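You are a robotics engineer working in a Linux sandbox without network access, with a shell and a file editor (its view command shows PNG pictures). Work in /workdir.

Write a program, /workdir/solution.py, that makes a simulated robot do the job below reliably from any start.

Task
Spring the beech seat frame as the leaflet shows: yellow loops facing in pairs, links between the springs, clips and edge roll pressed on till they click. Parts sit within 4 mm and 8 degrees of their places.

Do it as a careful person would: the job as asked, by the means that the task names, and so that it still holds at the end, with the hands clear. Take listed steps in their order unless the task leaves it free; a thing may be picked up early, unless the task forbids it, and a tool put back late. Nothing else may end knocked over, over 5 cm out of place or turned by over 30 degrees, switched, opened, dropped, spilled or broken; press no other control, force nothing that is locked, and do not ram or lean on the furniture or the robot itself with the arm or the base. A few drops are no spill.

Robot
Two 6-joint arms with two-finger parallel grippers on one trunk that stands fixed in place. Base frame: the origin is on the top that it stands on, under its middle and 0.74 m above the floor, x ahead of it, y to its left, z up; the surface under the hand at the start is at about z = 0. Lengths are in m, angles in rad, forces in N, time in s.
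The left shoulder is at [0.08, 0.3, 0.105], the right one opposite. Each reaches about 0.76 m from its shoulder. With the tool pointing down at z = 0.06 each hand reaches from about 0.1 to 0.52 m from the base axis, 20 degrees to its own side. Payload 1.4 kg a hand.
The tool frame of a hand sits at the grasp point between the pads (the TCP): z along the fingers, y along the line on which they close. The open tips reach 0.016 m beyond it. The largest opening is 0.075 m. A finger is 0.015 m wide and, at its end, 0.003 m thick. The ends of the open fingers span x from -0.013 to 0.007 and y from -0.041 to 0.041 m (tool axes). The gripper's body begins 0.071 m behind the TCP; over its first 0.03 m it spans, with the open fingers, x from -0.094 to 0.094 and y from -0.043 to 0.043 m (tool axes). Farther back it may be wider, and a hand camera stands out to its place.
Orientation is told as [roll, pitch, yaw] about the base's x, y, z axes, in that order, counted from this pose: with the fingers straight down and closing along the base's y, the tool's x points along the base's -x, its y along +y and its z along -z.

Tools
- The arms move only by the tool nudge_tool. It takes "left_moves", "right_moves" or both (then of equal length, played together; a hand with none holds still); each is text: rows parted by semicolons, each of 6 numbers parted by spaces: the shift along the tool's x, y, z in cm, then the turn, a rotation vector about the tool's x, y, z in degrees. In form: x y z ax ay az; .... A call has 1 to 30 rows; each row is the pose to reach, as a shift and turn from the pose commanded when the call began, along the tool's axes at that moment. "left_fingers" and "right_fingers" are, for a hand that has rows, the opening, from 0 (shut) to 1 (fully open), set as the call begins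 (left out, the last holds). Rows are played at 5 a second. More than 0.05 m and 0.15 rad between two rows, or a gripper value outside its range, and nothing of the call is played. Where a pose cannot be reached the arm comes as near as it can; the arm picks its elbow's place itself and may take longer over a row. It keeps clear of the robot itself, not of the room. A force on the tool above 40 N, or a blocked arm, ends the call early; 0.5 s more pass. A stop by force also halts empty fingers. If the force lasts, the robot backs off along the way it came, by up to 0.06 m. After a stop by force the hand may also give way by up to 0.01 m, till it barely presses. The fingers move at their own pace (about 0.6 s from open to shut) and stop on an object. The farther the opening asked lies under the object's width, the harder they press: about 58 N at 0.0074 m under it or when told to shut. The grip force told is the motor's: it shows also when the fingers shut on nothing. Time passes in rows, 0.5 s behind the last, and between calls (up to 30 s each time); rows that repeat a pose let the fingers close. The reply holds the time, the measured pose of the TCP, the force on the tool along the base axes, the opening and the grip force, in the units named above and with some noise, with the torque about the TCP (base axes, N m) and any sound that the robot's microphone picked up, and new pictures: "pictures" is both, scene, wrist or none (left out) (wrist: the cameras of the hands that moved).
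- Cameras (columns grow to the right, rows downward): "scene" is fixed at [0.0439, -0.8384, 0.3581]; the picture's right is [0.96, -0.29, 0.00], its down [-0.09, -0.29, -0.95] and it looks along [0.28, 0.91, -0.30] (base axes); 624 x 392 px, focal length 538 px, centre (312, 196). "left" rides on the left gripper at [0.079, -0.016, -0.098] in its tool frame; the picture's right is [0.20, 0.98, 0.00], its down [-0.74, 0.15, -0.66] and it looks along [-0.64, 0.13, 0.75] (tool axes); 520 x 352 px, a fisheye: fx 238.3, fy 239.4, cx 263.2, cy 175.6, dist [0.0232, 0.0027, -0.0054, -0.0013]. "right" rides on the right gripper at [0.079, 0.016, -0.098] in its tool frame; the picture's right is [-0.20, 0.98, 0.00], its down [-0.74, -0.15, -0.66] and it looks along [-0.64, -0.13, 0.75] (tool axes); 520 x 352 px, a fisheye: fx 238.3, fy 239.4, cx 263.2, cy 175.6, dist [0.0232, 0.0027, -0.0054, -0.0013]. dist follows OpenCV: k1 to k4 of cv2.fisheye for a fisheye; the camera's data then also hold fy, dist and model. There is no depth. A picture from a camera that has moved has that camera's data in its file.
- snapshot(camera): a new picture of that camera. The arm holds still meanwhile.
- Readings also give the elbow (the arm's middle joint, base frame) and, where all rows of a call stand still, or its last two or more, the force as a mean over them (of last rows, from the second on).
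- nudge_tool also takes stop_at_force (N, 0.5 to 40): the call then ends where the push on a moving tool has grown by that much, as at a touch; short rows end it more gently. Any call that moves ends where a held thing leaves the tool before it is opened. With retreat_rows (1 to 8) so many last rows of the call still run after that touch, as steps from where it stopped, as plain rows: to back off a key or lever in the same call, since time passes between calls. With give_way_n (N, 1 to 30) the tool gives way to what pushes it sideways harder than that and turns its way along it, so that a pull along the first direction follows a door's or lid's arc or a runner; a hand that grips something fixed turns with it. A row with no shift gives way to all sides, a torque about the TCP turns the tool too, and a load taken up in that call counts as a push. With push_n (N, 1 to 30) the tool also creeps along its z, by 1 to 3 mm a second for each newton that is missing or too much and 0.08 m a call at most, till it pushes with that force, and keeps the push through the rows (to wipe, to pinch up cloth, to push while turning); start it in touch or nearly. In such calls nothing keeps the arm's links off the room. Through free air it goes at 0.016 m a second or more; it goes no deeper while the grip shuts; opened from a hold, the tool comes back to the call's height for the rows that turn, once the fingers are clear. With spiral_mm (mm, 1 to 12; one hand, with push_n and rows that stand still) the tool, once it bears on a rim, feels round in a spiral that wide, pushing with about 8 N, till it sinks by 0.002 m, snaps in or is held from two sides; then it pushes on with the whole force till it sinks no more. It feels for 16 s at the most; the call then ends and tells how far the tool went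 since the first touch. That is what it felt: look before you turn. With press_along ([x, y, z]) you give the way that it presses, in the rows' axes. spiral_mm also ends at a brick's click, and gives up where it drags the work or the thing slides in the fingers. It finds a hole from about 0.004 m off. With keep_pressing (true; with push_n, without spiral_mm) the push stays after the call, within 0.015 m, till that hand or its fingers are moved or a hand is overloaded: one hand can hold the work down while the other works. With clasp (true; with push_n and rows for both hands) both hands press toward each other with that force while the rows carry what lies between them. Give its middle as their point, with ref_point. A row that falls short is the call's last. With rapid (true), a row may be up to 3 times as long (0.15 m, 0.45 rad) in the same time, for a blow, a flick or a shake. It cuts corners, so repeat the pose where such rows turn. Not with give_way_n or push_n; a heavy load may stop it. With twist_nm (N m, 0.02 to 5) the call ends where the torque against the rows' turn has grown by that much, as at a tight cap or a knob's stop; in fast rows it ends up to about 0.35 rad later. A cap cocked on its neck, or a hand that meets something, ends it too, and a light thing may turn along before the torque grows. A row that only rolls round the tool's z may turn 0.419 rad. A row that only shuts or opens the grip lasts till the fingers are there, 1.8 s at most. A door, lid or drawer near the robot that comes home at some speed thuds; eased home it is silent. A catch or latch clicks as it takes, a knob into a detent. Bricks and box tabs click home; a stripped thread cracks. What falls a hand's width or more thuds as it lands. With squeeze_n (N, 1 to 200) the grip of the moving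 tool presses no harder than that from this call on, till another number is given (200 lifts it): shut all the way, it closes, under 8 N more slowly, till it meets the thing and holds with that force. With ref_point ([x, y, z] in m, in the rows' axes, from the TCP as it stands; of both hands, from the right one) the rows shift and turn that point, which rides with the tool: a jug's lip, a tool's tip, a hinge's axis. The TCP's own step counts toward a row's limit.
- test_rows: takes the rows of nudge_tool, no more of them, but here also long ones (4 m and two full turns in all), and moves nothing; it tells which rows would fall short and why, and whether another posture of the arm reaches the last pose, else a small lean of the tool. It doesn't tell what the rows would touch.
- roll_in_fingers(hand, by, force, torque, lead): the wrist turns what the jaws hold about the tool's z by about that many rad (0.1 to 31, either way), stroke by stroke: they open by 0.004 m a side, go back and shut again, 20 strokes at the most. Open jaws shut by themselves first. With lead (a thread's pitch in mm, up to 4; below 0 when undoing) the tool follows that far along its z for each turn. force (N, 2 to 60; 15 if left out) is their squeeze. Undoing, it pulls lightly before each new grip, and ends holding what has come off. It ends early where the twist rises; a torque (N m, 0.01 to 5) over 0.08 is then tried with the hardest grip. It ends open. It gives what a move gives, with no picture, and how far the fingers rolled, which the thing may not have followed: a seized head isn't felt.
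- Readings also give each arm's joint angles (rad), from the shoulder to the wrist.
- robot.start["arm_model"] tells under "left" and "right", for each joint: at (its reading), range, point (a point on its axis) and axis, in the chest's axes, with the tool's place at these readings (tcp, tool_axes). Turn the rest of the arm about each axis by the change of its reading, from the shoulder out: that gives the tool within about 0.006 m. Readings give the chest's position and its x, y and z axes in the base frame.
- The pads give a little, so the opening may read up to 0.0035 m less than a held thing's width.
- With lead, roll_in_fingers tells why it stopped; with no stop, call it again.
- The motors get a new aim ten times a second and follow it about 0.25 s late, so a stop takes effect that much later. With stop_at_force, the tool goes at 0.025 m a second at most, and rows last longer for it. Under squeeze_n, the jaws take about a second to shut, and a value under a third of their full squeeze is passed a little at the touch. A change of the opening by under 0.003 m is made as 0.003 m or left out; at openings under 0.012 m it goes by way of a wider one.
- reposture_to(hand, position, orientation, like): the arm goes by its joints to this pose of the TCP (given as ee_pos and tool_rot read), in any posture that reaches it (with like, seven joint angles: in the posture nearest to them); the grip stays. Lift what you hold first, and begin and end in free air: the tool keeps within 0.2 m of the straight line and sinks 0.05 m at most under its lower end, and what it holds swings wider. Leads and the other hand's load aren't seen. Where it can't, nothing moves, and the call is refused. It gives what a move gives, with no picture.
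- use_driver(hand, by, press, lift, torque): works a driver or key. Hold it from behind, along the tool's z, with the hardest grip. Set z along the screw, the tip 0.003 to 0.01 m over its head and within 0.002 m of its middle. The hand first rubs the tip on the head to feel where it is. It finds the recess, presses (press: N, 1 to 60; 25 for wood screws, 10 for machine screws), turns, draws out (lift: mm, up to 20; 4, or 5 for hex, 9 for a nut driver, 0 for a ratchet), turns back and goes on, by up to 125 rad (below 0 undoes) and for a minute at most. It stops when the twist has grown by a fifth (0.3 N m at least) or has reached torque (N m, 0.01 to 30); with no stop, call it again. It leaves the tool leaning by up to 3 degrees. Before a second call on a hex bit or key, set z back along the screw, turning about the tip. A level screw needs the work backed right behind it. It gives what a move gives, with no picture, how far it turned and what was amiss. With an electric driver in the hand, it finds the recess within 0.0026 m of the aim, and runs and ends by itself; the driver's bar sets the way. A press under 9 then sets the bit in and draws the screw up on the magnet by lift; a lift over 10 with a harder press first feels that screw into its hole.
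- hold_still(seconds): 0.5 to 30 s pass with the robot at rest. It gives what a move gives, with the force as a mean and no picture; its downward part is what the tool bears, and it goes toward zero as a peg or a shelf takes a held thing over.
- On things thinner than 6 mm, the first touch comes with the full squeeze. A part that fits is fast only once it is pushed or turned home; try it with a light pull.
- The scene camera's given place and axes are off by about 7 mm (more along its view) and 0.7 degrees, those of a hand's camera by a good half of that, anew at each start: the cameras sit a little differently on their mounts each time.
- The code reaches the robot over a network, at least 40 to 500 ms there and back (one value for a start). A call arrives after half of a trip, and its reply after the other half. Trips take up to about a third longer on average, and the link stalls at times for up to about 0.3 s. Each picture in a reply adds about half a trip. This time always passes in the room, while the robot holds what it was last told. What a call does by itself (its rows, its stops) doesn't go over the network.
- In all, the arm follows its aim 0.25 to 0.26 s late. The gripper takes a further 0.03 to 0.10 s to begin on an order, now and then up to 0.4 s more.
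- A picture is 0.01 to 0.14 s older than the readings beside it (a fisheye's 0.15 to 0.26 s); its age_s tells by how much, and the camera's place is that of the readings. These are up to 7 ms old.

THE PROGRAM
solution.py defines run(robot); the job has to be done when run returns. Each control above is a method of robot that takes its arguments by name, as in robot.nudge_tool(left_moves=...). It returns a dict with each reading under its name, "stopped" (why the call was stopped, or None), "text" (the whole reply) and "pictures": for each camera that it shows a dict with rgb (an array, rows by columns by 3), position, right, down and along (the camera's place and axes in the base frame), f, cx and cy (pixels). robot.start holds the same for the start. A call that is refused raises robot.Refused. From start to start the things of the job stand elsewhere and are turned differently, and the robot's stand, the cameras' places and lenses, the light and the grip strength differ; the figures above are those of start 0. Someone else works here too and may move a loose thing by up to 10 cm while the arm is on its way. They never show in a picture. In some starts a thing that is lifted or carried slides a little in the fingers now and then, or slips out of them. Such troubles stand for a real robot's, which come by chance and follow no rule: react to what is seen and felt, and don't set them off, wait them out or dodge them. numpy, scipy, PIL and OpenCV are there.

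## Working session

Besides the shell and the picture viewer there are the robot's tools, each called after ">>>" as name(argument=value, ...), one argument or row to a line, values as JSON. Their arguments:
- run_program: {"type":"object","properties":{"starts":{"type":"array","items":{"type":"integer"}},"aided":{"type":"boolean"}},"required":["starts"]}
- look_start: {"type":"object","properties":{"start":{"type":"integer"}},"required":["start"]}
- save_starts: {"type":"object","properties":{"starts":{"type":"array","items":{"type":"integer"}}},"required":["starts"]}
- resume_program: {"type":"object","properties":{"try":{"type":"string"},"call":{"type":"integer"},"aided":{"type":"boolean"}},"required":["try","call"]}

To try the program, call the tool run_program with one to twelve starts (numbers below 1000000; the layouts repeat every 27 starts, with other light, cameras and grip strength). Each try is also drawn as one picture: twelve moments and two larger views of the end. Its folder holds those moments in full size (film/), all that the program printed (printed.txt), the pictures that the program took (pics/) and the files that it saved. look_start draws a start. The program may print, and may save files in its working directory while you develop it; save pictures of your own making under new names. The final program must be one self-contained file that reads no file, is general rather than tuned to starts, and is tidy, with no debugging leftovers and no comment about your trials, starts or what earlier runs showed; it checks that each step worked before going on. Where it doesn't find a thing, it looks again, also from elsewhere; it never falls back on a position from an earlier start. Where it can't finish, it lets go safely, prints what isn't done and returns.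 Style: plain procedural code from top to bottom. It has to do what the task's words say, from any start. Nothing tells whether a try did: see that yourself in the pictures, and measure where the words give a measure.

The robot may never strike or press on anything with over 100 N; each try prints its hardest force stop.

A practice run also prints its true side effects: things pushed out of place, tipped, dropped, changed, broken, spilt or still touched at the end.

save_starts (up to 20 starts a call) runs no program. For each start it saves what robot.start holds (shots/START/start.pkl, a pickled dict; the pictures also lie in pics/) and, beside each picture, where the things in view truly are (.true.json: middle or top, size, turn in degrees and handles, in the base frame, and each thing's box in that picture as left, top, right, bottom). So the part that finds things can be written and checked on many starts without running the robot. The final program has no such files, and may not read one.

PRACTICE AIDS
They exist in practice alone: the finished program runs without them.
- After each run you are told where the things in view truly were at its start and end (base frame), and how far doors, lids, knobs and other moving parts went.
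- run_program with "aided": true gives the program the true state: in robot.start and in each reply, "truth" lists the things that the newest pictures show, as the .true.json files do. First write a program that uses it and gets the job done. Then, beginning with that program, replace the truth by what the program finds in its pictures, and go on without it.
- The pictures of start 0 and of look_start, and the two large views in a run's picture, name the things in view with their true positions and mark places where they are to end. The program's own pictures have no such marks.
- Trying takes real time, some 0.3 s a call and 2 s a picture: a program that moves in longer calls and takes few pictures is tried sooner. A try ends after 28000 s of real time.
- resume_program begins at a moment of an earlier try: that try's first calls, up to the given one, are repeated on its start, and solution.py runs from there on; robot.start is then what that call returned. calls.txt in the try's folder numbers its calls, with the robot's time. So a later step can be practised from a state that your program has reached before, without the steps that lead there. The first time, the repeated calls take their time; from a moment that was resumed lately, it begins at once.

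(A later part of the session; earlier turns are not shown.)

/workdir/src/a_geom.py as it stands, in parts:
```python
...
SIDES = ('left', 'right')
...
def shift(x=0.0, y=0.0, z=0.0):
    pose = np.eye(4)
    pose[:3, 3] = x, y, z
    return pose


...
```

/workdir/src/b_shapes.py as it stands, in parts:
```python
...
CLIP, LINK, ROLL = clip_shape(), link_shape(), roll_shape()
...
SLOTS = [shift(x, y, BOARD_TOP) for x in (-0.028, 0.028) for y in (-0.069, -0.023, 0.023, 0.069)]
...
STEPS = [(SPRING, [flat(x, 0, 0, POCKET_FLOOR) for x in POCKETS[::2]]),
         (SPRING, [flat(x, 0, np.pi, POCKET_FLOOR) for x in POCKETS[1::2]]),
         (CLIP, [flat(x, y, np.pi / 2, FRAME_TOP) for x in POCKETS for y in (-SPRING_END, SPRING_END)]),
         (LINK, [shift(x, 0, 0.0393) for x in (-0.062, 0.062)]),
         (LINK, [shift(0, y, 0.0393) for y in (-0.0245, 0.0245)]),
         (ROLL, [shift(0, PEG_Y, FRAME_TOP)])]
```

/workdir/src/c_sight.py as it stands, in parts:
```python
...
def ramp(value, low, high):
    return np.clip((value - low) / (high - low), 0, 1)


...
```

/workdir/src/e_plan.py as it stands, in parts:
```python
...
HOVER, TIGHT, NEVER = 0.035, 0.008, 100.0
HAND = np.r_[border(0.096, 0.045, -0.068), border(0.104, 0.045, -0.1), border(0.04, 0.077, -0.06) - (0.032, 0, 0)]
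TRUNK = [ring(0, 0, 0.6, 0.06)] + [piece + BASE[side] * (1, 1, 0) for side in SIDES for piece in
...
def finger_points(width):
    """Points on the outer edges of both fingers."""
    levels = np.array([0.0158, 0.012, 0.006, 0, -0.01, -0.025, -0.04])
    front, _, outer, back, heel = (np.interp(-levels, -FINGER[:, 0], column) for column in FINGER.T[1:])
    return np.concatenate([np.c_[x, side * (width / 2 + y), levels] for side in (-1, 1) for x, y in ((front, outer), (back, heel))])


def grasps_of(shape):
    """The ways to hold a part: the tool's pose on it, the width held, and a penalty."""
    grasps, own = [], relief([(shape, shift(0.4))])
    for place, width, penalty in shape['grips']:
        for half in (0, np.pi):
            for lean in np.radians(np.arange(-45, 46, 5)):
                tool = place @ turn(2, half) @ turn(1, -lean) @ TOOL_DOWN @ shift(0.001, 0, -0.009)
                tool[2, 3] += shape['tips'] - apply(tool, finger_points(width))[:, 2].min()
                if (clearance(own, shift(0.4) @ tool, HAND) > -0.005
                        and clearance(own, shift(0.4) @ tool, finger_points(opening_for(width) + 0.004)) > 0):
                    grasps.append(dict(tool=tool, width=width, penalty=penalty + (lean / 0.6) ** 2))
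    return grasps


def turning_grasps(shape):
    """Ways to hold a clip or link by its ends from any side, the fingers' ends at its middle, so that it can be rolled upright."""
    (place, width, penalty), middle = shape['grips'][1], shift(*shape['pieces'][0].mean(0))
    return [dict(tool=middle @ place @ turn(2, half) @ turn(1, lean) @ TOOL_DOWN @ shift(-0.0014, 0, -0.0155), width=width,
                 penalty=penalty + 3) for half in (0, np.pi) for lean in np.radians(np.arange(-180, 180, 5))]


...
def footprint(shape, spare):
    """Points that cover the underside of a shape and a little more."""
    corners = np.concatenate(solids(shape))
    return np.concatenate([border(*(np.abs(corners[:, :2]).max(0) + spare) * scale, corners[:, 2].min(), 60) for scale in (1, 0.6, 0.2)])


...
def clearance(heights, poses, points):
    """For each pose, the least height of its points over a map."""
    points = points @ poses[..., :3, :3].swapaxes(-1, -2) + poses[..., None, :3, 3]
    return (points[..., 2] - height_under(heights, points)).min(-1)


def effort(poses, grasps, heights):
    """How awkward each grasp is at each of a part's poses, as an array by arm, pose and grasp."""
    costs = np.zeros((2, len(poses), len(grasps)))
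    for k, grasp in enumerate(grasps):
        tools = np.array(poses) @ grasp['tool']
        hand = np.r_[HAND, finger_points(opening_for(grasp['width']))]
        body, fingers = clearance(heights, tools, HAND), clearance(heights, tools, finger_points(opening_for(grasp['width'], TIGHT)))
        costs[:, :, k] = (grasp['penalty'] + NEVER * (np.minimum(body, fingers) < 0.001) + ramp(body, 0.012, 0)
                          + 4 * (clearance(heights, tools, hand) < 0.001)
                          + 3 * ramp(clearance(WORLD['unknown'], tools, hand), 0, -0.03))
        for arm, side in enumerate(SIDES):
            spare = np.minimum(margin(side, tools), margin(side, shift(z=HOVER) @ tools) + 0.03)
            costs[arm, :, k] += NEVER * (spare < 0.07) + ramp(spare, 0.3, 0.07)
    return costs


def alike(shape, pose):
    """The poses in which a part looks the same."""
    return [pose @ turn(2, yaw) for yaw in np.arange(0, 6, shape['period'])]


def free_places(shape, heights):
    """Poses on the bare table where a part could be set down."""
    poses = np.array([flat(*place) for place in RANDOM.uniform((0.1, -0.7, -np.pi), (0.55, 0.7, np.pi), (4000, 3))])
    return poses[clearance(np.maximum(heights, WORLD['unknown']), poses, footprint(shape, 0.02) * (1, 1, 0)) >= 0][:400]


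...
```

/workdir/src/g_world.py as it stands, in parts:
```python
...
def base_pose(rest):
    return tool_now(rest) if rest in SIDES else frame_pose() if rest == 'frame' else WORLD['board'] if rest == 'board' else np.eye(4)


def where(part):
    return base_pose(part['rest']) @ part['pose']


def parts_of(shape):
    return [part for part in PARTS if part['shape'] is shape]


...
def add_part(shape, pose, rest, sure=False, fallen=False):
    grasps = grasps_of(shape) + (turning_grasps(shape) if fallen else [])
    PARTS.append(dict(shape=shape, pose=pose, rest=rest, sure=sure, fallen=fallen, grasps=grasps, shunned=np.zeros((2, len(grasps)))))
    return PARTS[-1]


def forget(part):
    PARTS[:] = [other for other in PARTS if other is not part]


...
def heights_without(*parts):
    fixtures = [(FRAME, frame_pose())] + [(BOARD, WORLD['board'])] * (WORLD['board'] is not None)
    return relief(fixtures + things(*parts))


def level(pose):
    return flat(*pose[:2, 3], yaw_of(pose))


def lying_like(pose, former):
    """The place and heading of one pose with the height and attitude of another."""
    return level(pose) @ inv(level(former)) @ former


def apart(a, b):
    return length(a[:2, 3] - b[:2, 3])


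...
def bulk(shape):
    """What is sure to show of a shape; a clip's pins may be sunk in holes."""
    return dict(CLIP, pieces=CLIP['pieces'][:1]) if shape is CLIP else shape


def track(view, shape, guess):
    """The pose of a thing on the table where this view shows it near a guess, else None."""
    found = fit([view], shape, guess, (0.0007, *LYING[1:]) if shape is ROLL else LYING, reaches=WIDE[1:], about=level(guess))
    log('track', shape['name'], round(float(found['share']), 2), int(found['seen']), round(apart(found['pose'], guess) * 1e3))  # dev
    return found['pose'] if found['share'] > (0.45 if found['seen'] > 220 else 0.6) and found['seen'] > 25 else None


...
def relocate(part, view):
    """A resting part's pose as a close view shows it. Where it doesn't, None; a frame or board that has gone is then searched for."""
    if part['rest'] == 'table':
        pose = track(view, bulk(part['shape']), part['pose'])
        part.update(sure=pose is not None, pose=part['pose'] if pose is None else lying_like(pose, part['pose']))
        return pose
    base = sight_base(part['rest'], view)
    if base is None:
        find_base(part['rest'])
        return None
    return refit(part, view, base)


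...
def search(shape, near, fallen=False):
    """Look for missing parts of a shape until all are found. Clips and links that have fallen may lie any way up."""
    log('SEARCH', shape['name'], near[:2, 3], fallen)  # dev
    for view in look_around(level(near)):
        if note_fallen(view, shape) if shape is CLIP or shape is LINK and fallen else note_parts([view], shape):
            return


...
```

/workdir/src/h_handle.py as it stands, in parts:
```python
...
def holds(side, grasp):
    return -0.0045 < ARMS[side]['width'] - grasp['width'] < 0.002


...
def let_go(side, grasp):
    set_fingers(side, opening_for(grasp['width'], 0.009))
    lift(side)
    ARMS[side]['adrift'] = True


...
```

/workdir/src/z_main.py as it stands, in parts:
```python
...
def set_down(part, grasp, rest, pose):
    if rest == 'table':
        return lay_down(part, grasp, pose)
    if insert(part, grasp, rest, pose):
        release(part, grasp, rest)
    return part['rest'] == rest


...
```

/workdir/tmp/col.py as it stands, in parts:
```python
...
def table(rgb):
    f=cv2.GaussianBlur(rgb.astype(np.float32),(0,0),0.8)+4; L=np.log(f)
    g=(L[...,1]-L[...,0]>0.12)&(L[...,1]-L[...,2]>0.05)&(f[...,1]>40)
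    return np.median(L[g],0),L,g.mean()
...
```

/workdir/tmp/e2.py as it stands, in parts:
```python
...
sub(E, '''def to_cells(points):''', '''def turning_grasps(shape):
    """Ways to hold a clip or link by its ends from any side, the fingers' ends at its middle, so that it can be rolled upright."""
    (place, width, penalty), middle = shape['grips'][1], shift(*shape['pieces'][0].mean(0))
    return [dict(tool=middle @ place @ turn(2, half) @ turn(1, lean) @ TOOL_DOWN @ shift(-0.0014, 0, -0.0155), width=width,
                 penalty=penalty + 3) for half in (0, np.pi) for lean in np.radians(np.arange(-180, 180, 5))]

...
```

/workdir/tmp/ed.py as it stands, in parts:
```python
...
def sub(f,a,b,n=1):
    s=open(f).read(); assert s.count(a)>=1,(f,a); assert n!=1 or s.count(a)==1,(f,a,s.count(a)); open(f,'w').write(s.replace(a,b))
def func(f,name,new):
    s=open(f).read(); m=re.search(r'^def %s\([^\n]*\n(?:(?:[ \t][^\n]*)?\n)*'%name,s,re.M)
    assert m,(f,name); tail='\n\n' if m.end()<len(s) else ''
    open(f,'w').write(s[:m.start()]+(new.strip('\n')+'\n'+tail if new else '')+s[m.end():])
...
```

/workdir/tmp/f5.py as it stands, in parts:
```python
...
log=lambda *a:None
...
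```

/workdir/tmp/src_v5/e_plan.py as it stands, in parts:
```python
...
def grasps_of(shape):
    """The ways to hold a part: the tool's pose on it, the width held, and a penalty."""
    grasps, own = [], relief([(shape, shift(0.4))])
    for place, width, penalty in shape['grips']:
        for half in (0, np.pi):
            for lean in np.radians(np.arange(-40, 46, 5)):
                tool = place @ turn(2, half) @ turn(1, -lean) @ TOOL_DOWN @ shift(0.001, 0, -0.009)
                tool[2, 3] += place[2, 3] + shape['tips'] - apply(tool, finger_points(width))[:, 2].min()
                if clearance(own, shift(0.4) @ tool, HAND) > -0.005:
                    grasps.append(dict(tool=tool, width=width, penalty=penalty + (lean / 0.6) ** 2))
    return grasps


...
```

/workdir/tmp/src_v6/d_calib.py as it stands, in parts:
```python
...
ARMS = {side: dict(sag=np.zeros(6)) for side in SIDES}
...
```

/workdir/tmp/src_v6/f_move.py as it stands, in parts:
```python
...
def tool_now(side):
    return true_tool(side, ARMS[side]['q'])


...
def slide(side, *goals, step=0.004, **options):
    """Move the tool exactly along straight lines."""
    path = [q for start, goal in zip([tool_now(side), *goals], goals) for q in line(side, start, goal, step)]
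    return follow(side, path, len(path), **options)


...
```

```bash
cd /workdir && cat src/h_handle.py src/z_main.py
```

```text
# ---------------------------------------------------------------- handling one part

PAD = shift(0, 0, 0.009)
OVER_ALL = 0.064
FEELERS = (0, 0, 0, 0, 0.002, -0.002, 0.0045, -0.0045, 0.007, -0.007)
PRESSES = (22, 29, 35, 41)


def holds(side, grasp):
    return -0.0045 < ARMS[side]['width'] - grasp['width'] < 0.002


def check_hold(part, view, sunk=False):
    """Bring the held part's pose in the hand up to date, also where it has slid. A clip's pins don't show once they have sunk."""
    shape, tool = bulk(part['shape']) if sunk else part['shape'], view['tool']
    tilt = 0.05 if shape is SPRING else 0.008
    firm = fit([view], shape, tool @ part['gripped'], (0.0015, 0.0005, 0.0007, tilt, 0.02, 0.008), reaches=NARROW, about=tool @ PAD)
    slid = fit([view], shape, tool @ part['gripped'], (0.004, 0.0007, 0.004, 2 * tilt, 0.1, 0.015), reaches=(16, *WIDE), about=tool @ PAD)
    log('held', *[(round(float(f['share']), 2), int(f['seen']), (to_vector(inv(tool @ PAD) @ f['pose'] @ inv(part['gripped']) @ PAD) * 1e3).round(1).tolist()) for f in (firm, slid)][:1 + (slid['share'] > firm['share'] + 0.1)])  # dev
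    if slid['share'] > max(firm['share'] + 0.2, 0.55) and slid['seen'] > firm['seen'] + 14:
        log('SLID')  # dev
        part['pose'] = part['gripped'] = inv(tool) @ slid['pose']
    elif firm['share'] > 0.4:
        part['pose'] = inv(tool) @ firm['pose']


def let_go(side, grasp):
    set_fingers(side, opening_for(grasp['width'], 0.009))
    lift(side)
    ARMS[side]['adrift'] = True


def grip(part, side, grasp, skew=0.0):
    """Shut the fingers on a part, which turns square between them where they come askew; False where it isn't to be had that way."""
    planned, approach, width = where(part), turn(2, skew) @ grasp['tool'], grasp['width'] + 0.025 * abs(skew)
    roomy = clearance(heights_without(part), planned @ approach, finger_points(opening_for(width))) > 0.001
    hover, opening = shift(z=HOVER) @ planned @ approach, opening_for(width) if roomy else opening_for(width, TIGHT)
    if not travel(side, hover, True, opening=opening):
        return False
    learn_sag(side, hover)
    pose = relocate(part, look(side))
    if pose is None or apart(pose, planned) > 0.012 or abs(wrap(yaw_of(pose) - yaw_of(planned))) > 0.2:
        return False
    arrived = slide(side, shift(z=0.02) @ pose @ approach, pose @ approach, step=0.005)
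    off = to_vector(inv(PAD) @ inv(tool_now(side)) @ pose @ approach @ PAD)
    if not arrived or length(off[:3]) > 0.006:
        log('BLOCKED', (off * 1e3).round(1))  # dev
        lift(side)
        return False
    set_fingers(side, 0)
    log('GRIP', part['shape']['name'], side, 'off', (off * 1e3).round(1), 'width', ARMS[side]['width'])  # dev
    if not holds(side, grasp):
        set_fingers(side, opening)
        lift(side)
        return False
    gripped = PAD @ from_vector(off * (1, 0, 1, 0, 1, 0)) @ inv(PAD) @ inv(grasp['tool'])
    part.update(rest=side, pose=gripped, gripped=gripped)
    return True


def misfit(shape, pose, target):
    """How far the part's ends stand from their places: sideways, and in height."""
    points = np.concatenate(solids(shape))
    ends = points[np.r_[points[:, :2].argmin(0), points[:, :2].argmax(0)]] * 0.7
    gaps = apply(pose, ends) - apply(target, ends)
    return length(gaps[:, :2]).max(), np.abs(gaps[:, 2]).max()


def in_seat(part, seat, slack=0.003):
    """Whether a part lies in a seat; one that has pins or holes can only lie there or far off."""
    gaps = [misfit(part['shape'], part['pose'], pose) for pose in alike(part['shape'], seat)]
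    return part['rest'] == 'frame' and min(max(gap) for gap in gaps) < (0.006 if part['shape']['clicks'] else slack)


def centre(part, goal, lead):
    """Bring a held part, which has some play in its seat, to the middle of it by aiming off by the miss."""
    side = part['rest']
    for _ in range(4):
        miss = (goal - where(part))[:3, 3]
        log('CENTRE', (miss * 1e3).round(1))  # dev
        if length(miss[:2]) < 0.0011 and miss[2] > -0.0012:
            break
        lead = np.clip(lead + 0.7 * miss[:2], -0.005, 0.005)
        if not slide(side, shift(*lead, -0.0005) @ goal @ inv(part['pose']), step=0.003):
            return False
    return True


def insert(part, grasp, rest, seat):
    """Lower the held part into a seat on the frame or the board. Where it catches on the rim, aim off by the miss and feel for it."""
    shape, side = part['shape'], part['rest']
    entry, lowest = shape['entry'], np.concatenate(solids(shape))[:, 2].min()
    feelers, hovering = list(FEELERS if shape is ROLL else FEELERS[:6]), None
    for _ in range(len(feelers) + 4):
        target = base_pose(rest) @ seat
        if hovering is None or apart(target, hovering) > 0.015:
            hovering, aimed, lead = target, None, np.zeros(2)
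            hover = shift(z=OVER_ALL - target[2, 3] - lowest) @ target @ inv(part['pose'])
            if effort([target], [grasp], heights_without(part))[SIDES.index(side)].min() > NEVER or not travel(side, hover, True):
                return False
            learn_sag(side, hover)
        if not holds(side, grasp):
            return False
        view = look(side)
        base = sight_base(rest, view)
        if base is None:
            hovering = None
            if not find_base(rest):
                return False
            take_turn(side)
            continue
        target = base @ seat
        check_hold(part, view, where(part)[2, 3] < target[2, 3] + entry - 0.002)
        depth = target[2, 3] + entry - where(part)[2, 3]
        log('ALIGN depth %.1f' % (depth * 1e3), (to_vector(inv(target) @ where(part)) * 1e3).round(1), (lead * 1e3).round(1))  # dev
        if aimed is not None:
            goal = min((target, aimed @ target), key=lambda pose: misfit(shape, where(part), pose)[0])
            if depth > min(0.004, 0.62 * entry) and misfit(shape, where(part), goal)[0] < 0.0035:
                return slide(side, goal @ inv(part['pose']), step=0.003) if shape['clicks'] else centre(part, target, lead)
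            lead = np.clip(lead + 0.6 * (aimed @ target - where(part))[:2, 3], -0.004, 0.004)
        if not feelers:
            break
        if apart(target, hovering) <= 0.015:
            aimed = shift(*feelers.pop(0) * unit(view['tool'][:3, 0] * (1, 1, 0)))
            goal = shift(*lead) @ aimed @ target @ inv(part['pose'])
            rise = [shift(z=depth + 0.004) @ tool_now(side)] * int(depth > -0.003)
            slide(side, *rise, shift(z=entry + 0.004) @ goal, shift(z=max(entry - 0.008, -0.001)) @ goal, step=0.003)
    lift(side)
    return False


def press(side, clicks):
    """Push the held part straight down, ever harder until more than so many clicks have been heard, and ease off where it has got to."""
    arm, force = ARMS[side], 0
    start, lead = arm['command'], pushing(side, arm['q'], (tool_now(side) @ PAD)[:3, 3])
    for harder in PRESSES:
        if SESSION['clicks'] > clicks:
            break
        if not play(side, start + np.outer([*np.arange(harder, force, -4)[::-1], harder, harder], lead)):
            return anchor(side)
        log('PRESS', harder, SESSION['reply'].get(side + '_mean force'), 'z', round(tool_now(side)[2, 3] * 1e3, 1))  # dev
        force = harder
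    play(side, np.linspace(arm['command'], arm['q'] - arm['sag'] + 2.5 * lead, 4)[1:])
    log('EASED', SESSION['reply'].get(side + '_force'), 'z', round(tool_now(side)[2, 3] * 1e3, 1))  # dev


def release(part, grasp, rest):
    """Leave the held part on the frame, the board or the table."""
    side = part['rest']
    part.update(rest=rest, pose=inv(base_pose(rest)) @ where(part))
    let_go(side, grasp)
    if rest == 'frame':
        doubt_frame(0.0007, 0.004)


def lay_down(part, grasp, place):
    side = part['rest']
    if not travel(side, shift(z=0.04) @ place @ inv(part['pose'])) or not holds(side, grasp):
        return False
    check_hold(part, look(side))
    slide(side, shift(z=-0.002) @ place @ inv(part['pose']), step=0.005)
    if holds(side, grasp):
        release(part, grasp, 'table')
        part.update(pose=lying_like(part['pose'], place), sure=not part['fallen'])
    return part['rest'] == 'table'


# ---------------------------------------------------------------- the job

SKEWS = (0, -0.2, 0.2, -0.4, 0.4)


def stops_for(part, heights):
    """Where a part can wait for another grasp: a clip in a free seat or slot, anything else on the table.

    One that has fallen can also be laid on the board, to be rolled a quarter turn at a time.
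    """
    shape, stops = part['shape'], []
    if part['fallen'] and WORLD['board'] is not None:
        stops = [('table', pose) for lying in shape['lies'][1:3] for pose in board_places(lying, heights)]
    if shape is not CLIP:
        return stops + [('table', pose) for pose in free_places(shape, heights)]
    places = [('frame', seat) for kind, seats in STEPS if kind is CLIP for seat in seats] + [('board', slot) for slot in SLOTS]
    taken = [where(clip) for clip in parts_of(CLIP) if clip is not part or part['rest'] != 'table']
    return stops + [(rest, pose) for rest, place in places for pose in alike(CLIP, place)
                    if all(apart(other, base_pose(rest) @ place) > 0.035 for other in taken)]


def route(part, heights, seat, stops=()):
    """The best way to bring a part to a seat: directly, or else the first leg by way of some of the stops."""
    ends, grasps = [('frame', pose) for pose in alike(part['shape'], seat)], part['grasps']
    places = ends + list(stops)
    skews = np.array(SKEWS if part['shape'] is LINK and part['rest'] == 'table' else SKEWS[:1])
    costs = effort([where(part) @ turn(2, skew) for skew in skews] + [base_pose(rest) @ pose for rest, pose in places], grasps, heights)
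    picks, costs = costs[:, :len(skews)], costs[:, len(skews):]
    picks += np.abs(skews)[:, None] * [8 if grasp['width'] < 0.03 else 8 * NEVER for grasp in grasps]
    onward = np.r_[np.zeros(len(ends)), np.full(len(stops), NEVER)][:, None]
    for _ in range(3):
        onward[len(ends):, 0] = 2.5 + (costs + (costs + onward).min(1, keepdims=True)).min((0, 2))[len(ends):]
    total = costs + onward + (picks.min(1) + part['shunned'])[:, None]
    arm, place, grasp = np.unravel_index(np.argmin(total), total.shape)
    return dict(cost=total.min(), side=SIDES[arm], grasp=grasps[grasp], skew=skews[picks[arm, :, grasp].argmin()],
                place=places[place], direct=place < len(ends))


def next_move(shape, seats):
    """Which part goes to which of these seats next, and how, or None. One that is on its way comes first, then the most awkward."""
    parts = unseated(shape)
    maps = [heights_without(part) for part in parts]
    ways = [[route(part, heights, seat) for seat in seats] for part, heights in zip(parts, maps)]
    costs = np.reshape([min(way['cost'], 6) - 20 * (seat is part.get('bound')) for part, row in zip(parts, ways)
                        for way, seat in zip(row, seats)], (len(parts), len(seats)))
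    for k, n in sorted(zip(*linear_sum_assignment(costs)), key=lambda pair: (costs[pair] > -10, -costs[pair])):
        way = ways[k][n]
        if way['cost'] > (NEVER if 'bound' in parts[k] else 3):
            way = route(parts[k], maps[k], seats[n], stops_for(parts[k], maps[k]))
        if way['cost'] < NEVER:
            return parts[k], seats[n], way
    return None


def shun(part, side, grasp):
    """Make a grasp that has failed, and those much like it, less attractive."""
    gaps = [to_vector(inv(grasp['tool']) @ other['tool']) * (15, 15, 15, 1, 1, 1) for other in part['grasps']]
    part['shunned'][SIDES.index(side)] += length(gaps) < 0.3


def set_down(part, grasp, rest, pose):
    if rest == 'table':
        return lay_down(part, grasp, pose)
    if insert(part, grasp, rest, pose):
        release(part, grasp, rest)
    return part['rest'] == rest


def put_aside(part, grasp):
    """Get a part out of the hand that couldn't be brought where it should go. One that has slipped out is searched for."""
    side, heights = part['rest'], heights_without(part)
    for stops in (stops_for(part, heights), [('table', pose) for pose in free_places(part['shape'], heights)]):
        costs = effort([base_pose(rest) @ pose for rest, pose in stops], [grasp], heights)[SIDES.index(side), :, 0] if stops else []
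        for k in np.argsort(costs)[:2]:
            if holds(side, grasp) and costs[k] < NEVER and set_down(part, grasp, *stops[k]):
                return
    log('LOST', part['shape']['name'], where(part)[:3, 3], ARMS[side]['width'])  # dev
    last = where(part)
    if holds(side, grasp):
        slide(side, shift(z=-clearance(heights, last, footprint(part['shape'], 0))) @ tool_now(side), step=0.005)
    forget(part)
    let_go(side, grasp)
    search(part['shape'], last, True)


def hardship(shape, seats, frames, heights):
    """For each pose of the frame, how awkward the worst of these seats is to get at."""
    costs = effort([frame @ pose for frame in frames for seat in seats for pose in alike(shape, seat)], grasps_of(shape), heights)
    return costs.min((0, 2)).reshape(len(frames), len(seats), -1).min(2).max(1)


def draw_frame(shape, seats):
    """Where the hands can hardly get at these seats, draw the frame a little way over the table by a side rail."""
    now, grasps = frame_pose(), grasps_of(FRAME)
    others = relief([(BOARD, WORLD['board'])] + [(part['shape'], where(part)) for part in PARTS if part['rest'] != 'frame'])
    worst = hardship(shape, seats, [now], heights_without(*unseated(shape)))[0]
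    if worst < 5:
        return
    steps = np.r_[ring(0, 0, 0, 0.04), ring(0, 0, 0, 0.075)]
    places = np.array([shift(*step) @ now for step in steps])
    costs = effort(places, grasps, others) + effort([now], grasps, heights_without())
    costs += (3 * hardship(shape, seats, places, others) + 100 * (length(steps) - 0.04)
              + NEVER * (clearance(np.maximum(others, WORLD['unknown']), places, footprint(FRAME, 0)) < 0))[:, None]
    arm, place, grasp = np.unravel_index(np.argmin(costs), costs.shape)
    side, frame = SIDES[arm], dict(shape=FRAME, pose=np.eye(4), rest='frame')
    log('DRAW FRAME', worst, side, costs.min(), (places[place] - now)[:2, 3])  # dev
    if costs.min() < min(3 * worst, NEVER):
        take_turn(side)
        if grip(frame, side, grasps[grasp]):
            slide(side, places[place] @ inv(frame['pose']))
            BELIEF['mean'][-3:-1] = where(frame)[:2, 3]
            doubt_frame(0.01, 0.1)
            let_go(side, grasps[grasp])
            find_base('frame')


def advance(part, seat, way):
    """Bring a part into a seat, or a stage nearer to it."""
    shape, side, grasp, (rest, pose) = part['shape'], way['side'], way['grasp'], way['place']
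    log('=====', shape['name'], side, 'cost %.1f' % way['cost'], way['direct'], 'width', grasp['width'], 'lean %.0f' % np.degrees(np.arcsin(-grasp['tool'][2, 0])), 'at', (grasp['tool'] @ PAD)[:2, 3].round(2), to_vector(where(part))[[0, 1, 5]].round(3), seat[:2, 3], 'SKEW' * bool(way['skew']))  # dev
    take_turn(side)
    seated = way['direct'] and in_seat(part, seat)
    if not grip(part, side, grasp, way['skew']):
        log('GRIP FAILED')  # dev
        return shun(part, side, grasp)
    part['bound'] = seat
    if not seated:
        lift(side)
    clicks = SESSION['clicks']
    if not (seated or holds(side, grasp) and (insert if way['direct'] else set_down)(part, grasp, rest, pose)):
        log('PLACING FAILED')  # dev
        shun(part, side, grasp)
        return put_aside(part, grasp)
    if way['direct']:
        if shape['clicks']:
            press(side, clicks)
        release(part, grasp, 'frame')
        if shape['clicks'] and SESSION['clicks'] > clicks:
            part.update(seat=seat, pose=pose)
        elif relocate(part, look(side)) is not None and in_seat(part, seat) and (seated or not shape['clicks']):
            part.update(seat=seat)
        else:
            log('NOT HOME')  # dev
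            shun(part, side, grasp)


def open_seats(seats):
    return [seat for seat in seats if not any(part.get('seat') is seat for part in PARTS)]


def review(shape, rest):
    """Look over the parts of a shape on the board or on the frame; one that has been knocked out of its seat is to be done again."""
    sight = find_base(rest)
    for part in parts_of(shape) if sight else ():
        if part['rest'] == rest and refit(part, *sight) is not None and 'seat' in part and not in_seat(part, part['seat'], 0.0045):
            log('REOPENED', shape['name'], part['seat'][:2, 3])  # dev
            del part['seat']


def pressed_parts():
    return [part for part in PARTS if 'seat' in part and part['shape']['clicks']]


def press_again():
    """While a click is missing or one was heard to come undone, press the clips and the roll once more, one by one."""
    for part in pressed_parts()[::-1]:
        if SESSION['clicks'] >= len(pressed_parts()):
            return
        for _ in range(2):
            way = route(part, heights_without(part), part['seat'])
            side, grasp = way['side'], way['grasp']
            log('AGAIN', part['seat'][:2, 3], side, way['cost'])  # dev
            take_turn(side)
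            if way['cost'] < NEVER and grip(part, side, grasp):
                press(side, SESSION['clicks'])
                release(part, grasp, 'frame')
                break
            shun(part, side, grasp)


def fill(shape, seats):
    """Do one step of the leaflet; False where it can't be finished."""
    if not open_seats(seats):
        return True
    if shape is CLIP:
        review(CLIP, 'board')
    stuck = 0
    for attempt in range(2 * len(seats) + 8):
        if not open_seats(seats) or stuck == 3:
            break
        if attempt == 0 or stuck:
            if len(parts_of(shape)) < shape['count']:
                search(shape, where(unseated(shape)[0]) if unseated(shape) else frame_pose(), stuck == 2)
            draw_frame(shape, open_seats(seats))
        for part in loose(shape):
            part['sure'] &= shape is not ROLL and not stuck
        make_sure(shape)
        move = next_move(shape, open_seats(seats))
        stuck = 0 if move else stuck + 1
        if move:
            advance(*move)
        else:  # dev
            log('STUCK')  # dev
    return not open_seats(seats)


def run(robot):
    SESSION['robot'] = robot
    note(robot.start)
    for side in SIDES:
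        find_mount(side, robot.start['pictures'][side])
        anchor(side)
    views = survey()
    map_obstacles(views)
    if calibrate(views):
        take_stock(views)
        for count, (shape, seats) in enumerate(STEPS, 1):
            if not fill(shape, seats):
                break
            if shape is not CLIP:
                review(SPRING if shape is SPRING else LINK, 'frame')
            if shape['clicks']:
                press_again()
            if not all(fill(*step) for step in STEPS[:count]):
                break
    for side in SIDES:
        park(side)
    for shape, seats in STEPS:
        for seat in open_seats(seats):
            print(f"Not done: the {shape['name']} at x = {seat[0, 3]:.3f}, y = {seat[1, 3]:.3f} on the frame.")
    if SESSION['clicks'] < len(pressed_parts()):
        print('Not done: a clip or the edge roll is in its place but has not been heard to click.')
```

```bash
cd /workdir && cat dev/droptest.py; cat tmp/f3.py; cat dev/rec.py; cat tmp/dl.sh; cat tmp/ed.py; ls runs | tail -30
```

```text
_lift, _grip, _DROP = lift, grip, dict(armed=None, n={}, rng=None)
def grip(part, side, grasp, skew=0.0):
    ok = _grip(part, side, grasp, skew)
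    if _DROP['rng'] is None:
        _DROP['rng'] = np.random.default_rng(int(abs(BELIEF['mean'][-3]) * 1e7))
    if ok and part['shape'] is not FRAME and not part['fallen'] and 'bound' not in part:
        name = part['shape']['name']
        n = _DROP['n'][name] = _DROP['n'].get(name, 0) + 1
        if n in dict(clip=(1, 4, 7), link=(1, 3), spring=(2,)).get(name, (1,)):
            _DROP['armed'] = (part, grasp)
    return ok
def lift(side, height=HOVER):
    armed, _DROP['armed'] = _DROP['armed'], None
    ok = _lift(side, height)
    if armed:
        part, grasp = armed
        rng = _DROP['rng']
        move = np.r_[rng.normal(size=2) * 0.004, rng.uniform(0, 0.05)]
        slide(side, shift(*move) @ tool_now(side) @ turn(1, rng.normal() * 0.1) @ turn(0, rng.normal() * 0.1), step=0.01, fade=(0,))
        log('DROPTEST', part['shape']['name'], where(part)[:3, 3])
        set_fingers(side, opening_for(grasp['width']))
        if where(part)[2, 3] > 0.045:
            set_fingers(side, 0)
        else:
            _lift(side, 0.02)
            set_fingers(side, 0)
        return False
    return ok
exec(open('/workdir/dev/env.py').read())
log=lambda *a:None
LL=pickle.load(open('/workdir/dev/layouts.pkl','rb')); rng=np.random.default_rng(1)
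def kind(p): return 'U' if p[2,2]>.7 else 'D' if p[2,2]<-.7 else 'S'
S=SH[sys.argv[1]]
for lay in map(int,sys.argv[2:]):
    L=LL[lay]; BELIEF['mean'][-3:]=*L['frame'][:2,3],yaw_of(L['frame']); WORLD['board']=L['clips'][0]@shift(0.028,-0.069,-0.02); out=[]
    for case in range(4):
        PARTS[:]=[]
        for st in STEPS[:2]:
            for x in st[1]: PARTS.append(dict(shape=SPRING,pose=x,rest='frame',seat=x))
        PARTS.append(dict(shape=ROLL,pose=L['roll'][0],rest='table'))
        k=rng.integers(8 if S is CLIP else 4)
        for i,x in enumerate(L['links']):
            if S is CLIP or i!=k: PARTS.append(dict(shape=LINK,pose=x,rest='table'))
        for i,x in enumerate(SLOTS):
            if S is LINK: PARTS.append(dict(shape=CLIP,pose=STEPS[2][1][i],rest='frame'))
            elif i!=k: PARTS.append(dict(shape=CLIP,pose=x,rest='board'))
        H0=heights_without()
        while True:
            ly=S['lies'][2 if case==3 else 1]
            if S is LINK: X=L['links'][k]@flat(*rng.normal(size=2)*.02,rng.normal()*.3); top=0
            elif case<2: X=WORLD['board']@SLOTS[k]@flat(rng.normal()*.004,rng.normal()*.012,rng.normal()*.2+np.pi*rng.integers(2)); top=BOARD_TOP
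            else: X=WORLD['board']@flat(*rng.uniform(-1,1,3)*(.1,.13,3.14)); top=0
            if height_under(H0,apply(X,footprint(ly,0))).max()<top+.001 and abs(height_under(H0,X[:3,3])-top)<.001: break
        p=add_part(S,X@ly['lie'],'table',True,True); seat=STEPS[2 if S is CLIP else 3][1][rng.integers(8 if S is CLIP else 2)]; s=kind(where(p))+'%d'%(top*1e3); t=time.time()
        for leg in range(6):
            Hh=heights_without(p); w=route(p,Hh,seat,stops_for(p,Hh))
            if w['cost']>=NEVER: s+=' NEVER'; break
            p.update(rest=w['place'][0],pose=w['place'][1]); s+='>'+w['side'][0]+p['rest'][0]+kind(where(p))+('(%.0f)'%w['cost'] if leg==0 else '')
            if w['direct']: break
        out.append(s)
    print(lay,'   '.join(out),'%.1fs'%(time.time()-t),flush=True)


# ---- dev recorder (never part of the final program)
import pickle as _pk, builtins as _bi, traceback as _tb, copy as _cp
_LOG = open('log.txt', 'w')
DUMP = dict(views=[])
def log(*a):
    with np.printoptions(precision=4, suppress=True, linewidth=200):
        _bi.print('[%d]' % len(_CALLS), *a, file=_LOG, flush=True)
_CALLS = []
def _strip(r):
    r = dict(r)
    r['pictures'] = {c: {k: v for k, v in p.items() if k != 'rgb'} for c, p in r.get('pictures', {}).items()}
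    return r
def _state():
    return _cp.deepcopy((BELIEF, ARMS_light(), [dict(p, shape=p['shape']['name']) for p in PARTS], WORLD['board']))
def ARMS_light(): return {s: {k: v for k, v in a.items() if k != 'held'} for s, a in ARMS.items()}
class _Rec:
    def __init__(s, robot):
        s._r = robot; s.start = robot.start; s.Refused = robot.Refused
    def __getattr__(s, name):
        def call(**kw):
            if name == 'snapshot': DUMP['views'].append((len(_CALLS) + 1, _state()))
            try:
                r = getattr(s._r, name)(**kw)
            except s._r.Refused as e:
                _CALLS.append((name, kw, {'refused': str(e)})); log('REFUSED', name, e); raise
            _CALLS.append((name, kw, _strip(r)))
            if name != 'snapshot':
                extra = [l for l in r['text'].split('\n') if not l.startswith(('time', 'left_', 'right_', 'chest', 'left joints', 'right joints'))]
                if extra or r.get('stopped'): log('TEXT', extra, r.get('stopped'))
            return r
        return call
_inner_run = run
def run(robot):
    rec = _Rec(robot)
    try:
        _inner_run(rec)
    except Exception:
        log(_tb.format_exc()); _bi.print('CRASH', _tb.format_exc()[-600:])
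    finally:
        DUMP['end'] = _state(); DUMP['unknown'] = WORLD['unknown']
        if 'cal' in DUMP: del DUMP['cal']
        _pk.dump((_strip(robot.start), _CALLS, DUMP), open('calls.pkl', 'wb'))
#!/bin/sh
# drop log
awk '/DROPTEST clip|FALLEN/{on=1} on' runs/$1/log.txt | grep -E "DROPTEST|FALLEN|=====|FAILED|NOT HOME|STUCK|BLOCKED|NOT THERE|heard: (snap|pop)|stopped|track clip" | sed -E 's/ +/ /g; s/\[ /[/g; s/ \]/]/g; s/ at \[[^]]*\]//; s/(===== clip|cost|width|TEXT) //g' | awk -v a=${2:-0} -v b=${3:-9999} '{n=substr($1,2)+0} n>=a && n<=b' | cut -c1-${W:-100}
import re
def sub(f,a,b,n=1):
    s=open(f).read(); assert s.count(a)>=1,(f,a); assert n!=1 or s.count(a)==1,(f,a,s.count(a)); open(f,'w').write(s.replace(a,b))
def func(f,name,new):
    s=open(f).read(); m=re.search(r'^def %s\([^\n]*\n(?:(?:[ \t][^\n]*)?\n)*'%name,s,re.M)
    assert m,(f,name); tail='\n\n' if m.end()<len(s) else ''
    open(f,'w').write(s[:m.start()]+(new.strip('\n')+'\n'+tail if new else '')+s[m.end():])
A,B,C,D,E,F,G,H,Z=['/workdir/src/%s.py'%n for n in 'a_geom b_shapes c_sight d_calib e_plan f_move g_world h_handle z_main'.split()]
028_start56
028_start60
028_start61
028_start63
028_start74
028_start82
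029_start102
029_start110
029_start49
029_start59
029_start62
029_start64
029_start65
029_start66
029_start67
029_start68
029_start75
029_start83
030_start0
030_start1
030_start3
030_start8
031_start0
031_start1
031_start12
031_start26
031_start3
031_start4
031_start8
031_start9
```

```bash
cd /workdir && cp -r src tmp/src_v7
cat > tmp/e1.py <<'E'
exec(open('tmp/ed.py').read())
func(E,'board_places','')
func(Z,'stops_for','''
def stops_for(part, heights):
    """Where a part can wait for another grasp: a clip in a free seat or slot, anything else on the table."""
    if part['shape'] is not CLIP:
        return [('table', pose) for pose in free_places(part['shape'], heights)]
    places = [('frame', seat) for shape, seats in STEPS if shape is CLIP for seat in seats] + [('board', slot) for slot in SLOTS]
    taken = [where(clip) for clip in parts_of(CLIP) if clip is not part or part['rest'] != 'table']
    return [(rest, pose) for rest, place in places for pose in alike(CLIP, place)
            if all(apart(other, base_pose(rest) @ place) > 0.035 for other in taken)]
''')
E
python3 tmp/e1.py; diff <(sed -n '/^def route/,/^def next_move/p' tmp/src_v6/z_main.py) <(sed -n '/^def route/,/^def next_move/p' src/z_main.py); sed -n '/^def route/,/^def next_move/p' tmp/src_v6/z_main.py; tail -c 200 src/e_plan.py | cat -A | tail -4
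```

```text
1,3c1,3
< def route(part, grasps, heights, seat, stops=()):
<     """The best way to bring a part to a seat: directly, or else the first leg by way of one of the stops."""
<     ends = [('frame', pose) for pose in alike(part['shape'], seat)]
---
> def route(part, heights, seat, stops=()):
>     """The best way to bring a part to a seat: directly, or else the first leg by way of some of the stops."""
>     ends, grasps = [('frame', pose) for pose in alike(part['shape'], seat)], part['grasps']
9,11c9,12
<     total = costs + (picks.min(1) + part.get('shunned', 0))[:, None]
<     onward = (costs[:, len(ends):] + costs[:, :len(ends)].min(1, keepdims=True)).min((0, 2))
<     total[:, len(ends):] += 2.5 + onward[:, None]
---
>     onward = np.r_[np.zeros(len(ends)), np.full(len(stops), NEVER)][:, None]
>     for _ in range(3):
>         onward[len(ends):, 0] = 2.5 + (costs + (costs + onward).min(1, keepdims=True)).min((0, 2))[len(ends):]
>     total = costs + onward + (picks.min(1) + part['shunned'])[:, None]
def route(part, grasps, heights, seat, stops=()):
    """The best way to bring a part to a seat: directly, or else the first leg by way of one of the stops."""
    ends = [('frame', pose) for pose in alike(part['shape'], seat)]
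    places = ends + list(stops)
    skews = np.array(SKEWS if part['shape'] is LINK and part['rest'] == 'table' else SKEWS[:1])
    costs = effort([where(part) @ turn(2, skew) for skew in skews] + [base_pose(rest) @ pose for rest, pose in places], grasps, heights)
    picks, costs = costs[:, :len(skews)], costs[:, len(skews):]
    picks += np.abs(skews)[:, None] * [8 if grasp['width'] < 0.03 else 8 * NEVER for grasp in grasps]
    total = costs + (picks.min(1) + part.get('shunned', 0))[:, None]
    onward = (costs[:, len(ends):] + costs[:, :len(ends)].min(1, keepdims=True)).min((0, 2))
    total[:, len(ends):] += 2.5 + onward[:, None]
    arm, place, grasp = np.unravel_index(np.argmin(total), total.shape)
    return dict(cost=total.min(), side=SIDES[arm], grasp=grasps[grasp], skew=skews[picks[arm, :, grasp].argmin()],
                place=places[place], direct=place < len(ends))


def next_move(shape, seats):
lace in RANDOM.uniform((0.1, -0.7, -np.pi), (0.55, 0.7, np.pi), (4000, 3))])$
    return poses[clearance(np.maximum(heights, WORLD['unknown']), poses, footprint(shape, 0.02) * (1, 1, 0)) >= 0][:400]$
$
$
```

```bash
cd /workdir && grep -h "=====" runs/02[5-9]_*/log.txt | sed -E 's/.*===== ([a-z]+( roll)?) .*lean (-?[0-9]+).*/\1 \3/' | awk '{k=$1" "$NF; c[k]++} END{for(k in c) print k,c[k]}' | sort -k1,1 -k2,2n | awk '{printf "%s:%s=%s  ", $1,$2,$3} END{print ""}'; grep -h BLOCKED runs/02[5-9]_*/log.txt | wc -l; grep -h -c FAILED runs/02[7-9]_*/log.txt | tr '\n' ' '
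```

```text
clip:-40=1  clip:-35=11  clip:-30=11  clip:-25=7  clip:-20=3  clip:-15=10  clip:-10=24  clip:-5=22  clip:-0=59  clip:5=38  clip:10=46  clip:15=59  clip:20=34  clip:25=44  clip:30=30  clip:35=21  clip:40=5  edge:-25=2  edge:-0=13  edge:5=9  edge:10=9  edge:15=14  edge:25=1  edge:30=1  edge:35=1  link:-30=7  link:-25=1  link:-20=1  link:-15=3  link:-10=2  link:-5=9  link:-0=33  link:5=15  link:10=26  link:15=27  link:20=36  link:25=26  link:30=26  link:35=14  link:40=14  link:45=3  spring:-40=5  spring:-35=4  spring:-30=2  spring:-25=2  spring:-20=4  spring:-15=4  spring:-10=5  spring:-5=5  spring:-0=86  spring:5=38  spring:10=42  spring:15=31  spring:20=6  spring:25=4  spring:30=1  spring:35=5  spring:45=2  
10
0 2 1 0 0 1 1 0 0 3 0 5 0 1 2 0 1 1 0 1 0 1 1 0 0 0 1 0 1 1 1 0 0 0 0 0 
```

```bash
cd /workdir && cat > tmp/e1.py <<'E'
exec(open('tmp/ed.py').read())
s=open(E).read().rstrip('\n')+'\n'; open(E,'w').write(s)
sub(Z,'''    onward = np.r_[np.zeros(len(ends)), np.full(len(stops), NEVER)][:, None]
    for _ in range(3):
        onward[len(ends):, 0] = 2.5 + (costs + (costs + onward).min(1, keepdims=True)).min((0, 2))[len(ends):]
    total = costs + onward + (picks.min(1) + part['shunned'])[:, None]
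''','''    total = costs + (picks.min(1) + part['shunned'])[:, None]
    onward = (costs[:, len(ends):] + costs[:, :len(ends)].min(1, keepdims=True)).min((0, 2))
    total[:, len(ends):] += 2.5 + onward[:, None]
''')
sub(Z,'by way of some of the stops','by way of one of the stops')
sub(E,'''        costs[:, :, k] = (grasp['penalty'] + NEVER * (np.minimum(body, fingers) < 0.001) + ramp(body, 0.012, 0)
''','''        costs[:, :, k] = (grasp['penalty'] + NEVER * ((np.minimum(body, fingers) < 0.001) | (tools[:, 2, 0] > STEEPEST)) + ramp(body, 0.012, 0)
''')
sub(E,'''HAND = np.r_''','''STEEPEST = np.sin(np.radians(41))  # at more lean toward their wide backs the fingers lie flat
HAND = np.r_''')
sub(E,'''    levels = np.array([0.0158, 0.012, 0.006, 0, -0.01, -0.025, -0.04])''','''    levels = np.array([0.0158, 0.012, 0.006, 0, -0.01, -0.018, -0.025, -0.033, -0.04, -0.05])''')
sub(E,'''np.radians(np.arange(-180, 180, 5))]''','''np.radians(np.r_[-60:-29:5, 30:61:5])]''')
sub(E,'''    """Ways to hold a clip or link by its ends from any side, the fingers' ends at its middle, so that it can be rolled upright."""''','''    """Slanting ways to hold a clip or link by its ends, the fingers' ends at its middle, so that it can be rolled upright from its side."""''')
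sub(G,'''        pose = track(view, bulk(part['shape']), part['pose'])
''','''        pose = track(view, bulk(part['shape']) if part['pose'][2, 2] > 0.7 else part['shape'], part['pose'])
''')
sub(H,'''        part.update(pose=lying_like(part['pose'], place), sure=not part['fallen'])''','''        part.update(pose=level(part['pose']), sure=True)''')
E
python3 tmp/e1.py; python3 tmp/f3.py clip 0 1 3 4 8 9 12 20 2>&1 | cut -c1-150;  python3 tmp/f3.py link 0 1 3 4 8 9 12 20 2>&1 | cut -c1-150
```

```text
0 S20 NEVER   S20>lfU(7)   S0 NEVER   D0 NEVER 0.1s
1 S20 NEVER   S20>rfU(9)>lfU   S0>rfU(10)>lfU   D0 NEVER 0.1s
3 S20 NEVER   S20 NEVER   S0 NEVER   D0 NEVER 0.1s
4 S20 NEVER   S20 NEVER   S0 NEVER   D0 NEVER 0.1s
8 S20 NEVER   S20>rfU(11)   S0 NEVER   D0 NEVER 0.1s
9 S20>rfU(7)   S20 NEVER   S0 NEVER   D0 NEVER 0.1s
12 S20 NEVER   S20 NEVER   S0 NEVER   D0 NEVER 0.1s
20 S20>rfU(10)>lfU   S20 NEVER   S0 NEVER   D0 NEVER 0.1s
0 S0 NEVER   S0 NEVER   S0 NEVER   D0 NEVER 0.5s
1 S0 NEVER   S0 NEVER   S0 NEVER   D0 NEVER 0.6s
3 S0 NEVER   S0 NEVER   S0 NEVER   D0 NEVER 0.6s
4 S0 NEVER   S0 NEVER   S0 NEVER   D0 NEVER 0.6s
8 S0 NEVER   S0 NEVER   S0 NEVER   D0 NEVER 0.6s
9 S0 NEVER   S0 NEVER   S0 NEVER   D0 NEVER 0.7s
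12 S0 NEVER   S0 NEVER   S0 NEVER   D0 NEVER 0.7s
20 S0 NEVER   S0 NEVER   S0 NEVER   D0 NEVER 0.6s
```

```bash
cd /workdir && cat > tmp/e1.py <<'E'
exec(open('tmp/ed.py').read())
func(E,'turning_grasps','')
sub(E,'''NEVER * ((np.minimum(body, fingers) < 0.001) | (tools[:, 2, 0] > STEEPEST))''','''NEVER * (np.minimum(body, fingers) < 0.001)''')
sub(E,'''STEEPEST = np.sin(np.radians(41))  # at more lean toward their wide backs the fingers lie flat
''','')
sub(E,'np.arange(-45, 46, 5)','np.arange(-40, 46, 5)')
sub(G,'''    grasps = grasps_of(shape) + (turning_grasps(shape) if fallen else [])
''','''    grasps = grasps_of(shape)
''')
func(Z,'put_aside','''
def put_aside(part, grasp):
    """Get a part out of the hand that couldn't be brought where it should go. One that has slipped out is searched for."""
    side, heights = part['rest'], heights_without(part)
    stops = stops_for(part, heights)
    costs = effort([base_pose(rest) @ pose for rest, pose in stops], [grasp], heights)[SIDES.index(side), :, 0] if stops else []
    for k in np.argsort(costs)[:4]:
        if holds(side, grasp) and costs[k] < NEVER and set_down(part, grasp, *stops[k]):
            return
    log('LOST', part['shape']['name'], where(part)[:3, 3], ARMS[side]['width'])  # dev
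    last = where(part)
    if holds(side, grasp):
        slide(side, shift(z=-clearance(heights, last, footprint(part['shape'], 0))) @ tool_now(side), step=0.005)
    forget(part)
    let_go(side, grasp)
    search(part['shape'], last, True)
''')
E
python3 tmp/e1.py; diff tmp/src_v6/h_handle.py src/h_handle.py; diff tmp/src_v6/z_main.py src/z_main.py | head -120; cat tmp/fakeall.sh
```

```text
17c17
<     shape, tool = CLIP_BODY if sunk and part['shape'] is CLIP else part['shape'], view['tool']
---
>     shape, tool = bulk(part['shape']) if sunk else part['shape'], view['tool']
44c44
<     if pose is None or apart(pose, planned) > 0.012 or abs(yaw_of(inv(planned) @ pose)) > 0.2:
---
>     if pose is None or apart(pose, planned) > 0.012 or abs(wrap(yaw_of(pose) - yaw_of(planned))) > 0.2:
151,152c151,152
<     side, pose = part['rest'], where(part)
<     part.update(rest=rest, pose=level(pose) if rest == 'table' else inv(base_pose(rest)) @ pose)
---
>     side = part['rest']
>     part.update(rest=rest, pose=inv(base_pose(rest)) @ where(part))
159,160c159,160
<     side, lowest = part['rest'], np.concatenate(solids(part['shape']))[:, 2].min()
<     if not travel(side, shift(z=0.04 - lowest) @ place @ inv(part['pose'])) or not holds(side, grasp):
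---
>     side = part['rest']
>     if not travel(side, shift(z=0.04) @ place @ inv(part['pose'])) or not holds(side, grasp):
163c163
<     slide(side, shift(z=-0.0005 - lowest) @ place @ inv(part['pose']), step=0.005)
---
>     slide(side, shift(z=-0.002) @ place @ inv(part['pose']), step=0.005)
165a166
>         part.update(pose=level(part['pose']), sure=True)
12a13
>     taken = [where(clip) for clip in parts_of(CLIP) if clip is not part or part['rest'] != 'table']
14c15
<             if all(apart(where(clip), base_pose(rest) @ place) > 0.035 for clip in parts_of(CLIP))]
---
>             if all(apart(other, base_pose(rest) @ place) > 0.035 for other in taken)]
17c18
< def route(part, grasps, heights, seat, stops=()):
---
> def route(part, heights, seat, stops=()):
19c20
<     ends = [('frame', pose) for pose in alike(part['shape'], seat)]
---
>     ends, grasps = [('frame', pose) for pose in alike(part['shape'], seat)], part['grasps']
25c26
<     total = costs + (picks.min(1) + part.get('shunned', 0))[:, None]
---
>     total = costs + (picks.min(1) + part['shunned'])[:, None]
35c36
<     parts, grasps = unseated(shape), grasps_of(shape)
---
>     parts = unseated(shape)
37c38
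<     ways = [[route(part, grasps, heights, seat) for seat in seats] for part, heights in zip(parts, maps)]
---
>     ways = [[route(part, heights, seat) for seat in seats] for part, heights in zip(parts, maps)]
43c44
<             way = route(parts[k], grasps, maps[k], seats[n], stops_for(parts[k], maps[k]))
---
>             way = route(parts[k], maps[k], seats[n], stops_for(parts[k], maps[k]))
51,53c52,53
<     grasps = grasps_of(part['shape'])
<     alike_ones = [length(to_vector(inv(grasp['tool']) @ other['tool']) * (15, 15, 15, 1, 1, 1)) < 0.3 for other in grasps]
<     part['shunned'] = part.get('shunned', np.zeros((2, len(grasps)))) + np.outer([side == arm for arm in SIDES], alike_ones)
---
>     gaps = [to_vector(inv(grasp['tool']) @ other['tool']) * (15, 15, 15, 1, 1, 1) for other in part['grasps']]
>     part['shunned'][SIDES.index(side)] += length(gaps) < 0.3
67,71c67,71
<     for stops in (stops_for(part, heights), [('table', pose) for pose in free_places(part['shape'], heights)]):
<         costs = effort([base_pose(rest) @ pose for rest, pose in stops], [grasp], heights)[SIDES.index(side), :, 0] if stops else []
<         for k in np.argsort(costs)[:2]:
<             if holds(side, grasp) and costs[k] < NEVER and set_down(part, grasp, *stops[k]):
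<                 return
---
>     stops = stops_for(part, heights)
>     costs = effort([base_pose(rest) @ pose for rest, pose in stops], [grasp], heights)[SIDES.index(side), :, 0] if stops else []
>     for k in np.argsort(costs)[:4]:
>         if holds(side, grasp) and costs[k] < NEVER and set_down(part, grasp, *stops[k]):
>             return
78,79c78
<     if part['shape'] is not CLIP:
<         search(part['shape'], level(last))
---
>     search(part['shape'], last, True)
126c125
<     if not (seated or (insert if way['direct'] else set_down)(part, grasp, rest, pose)):
---
>     if not (seated or holds(side, grasp) and (insert if way['direct'] else set_down)(part, grasp, rest, pose)):
166c165
<             way = route(part, grasps_of(part['shape']), heights_without(part), part['seat'])
---
>             way = route(part, heights_without(part), part['seat'])
183,184d181
<     elif len(parts_of(shape)) < shape['count']:
<         search(shape, where(parts_of(shape)[0]) if parts_of(shape) else frame_pose())
189a187,188
>             if len(parts_of(shape)) < shape['count']:
>                 search(shape, where(unseated(shape)[0]) if unseated(shape) else frame_pose(), stuck == 2)
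#!/bin/sh
cd /workdir; echo "$@" | tr ' ' '\n' | OMP_NUM_THREADS=1 xargs -P2 -I{} sh -c 'python3 dev/fake.py {} 2>&1 | tr "\n" "|" | cut -c1-250; echo " $(grep -E -o "DRAW|STUCK|SEARCH [a-z]*|AGAIN|FAILED|SKEW|REOPENED|NOT HOME" /tmp/fake/{}/log.txt | sort | uniq -c | tr -s " " | tr "\n" ",")"' | paste - - 
```

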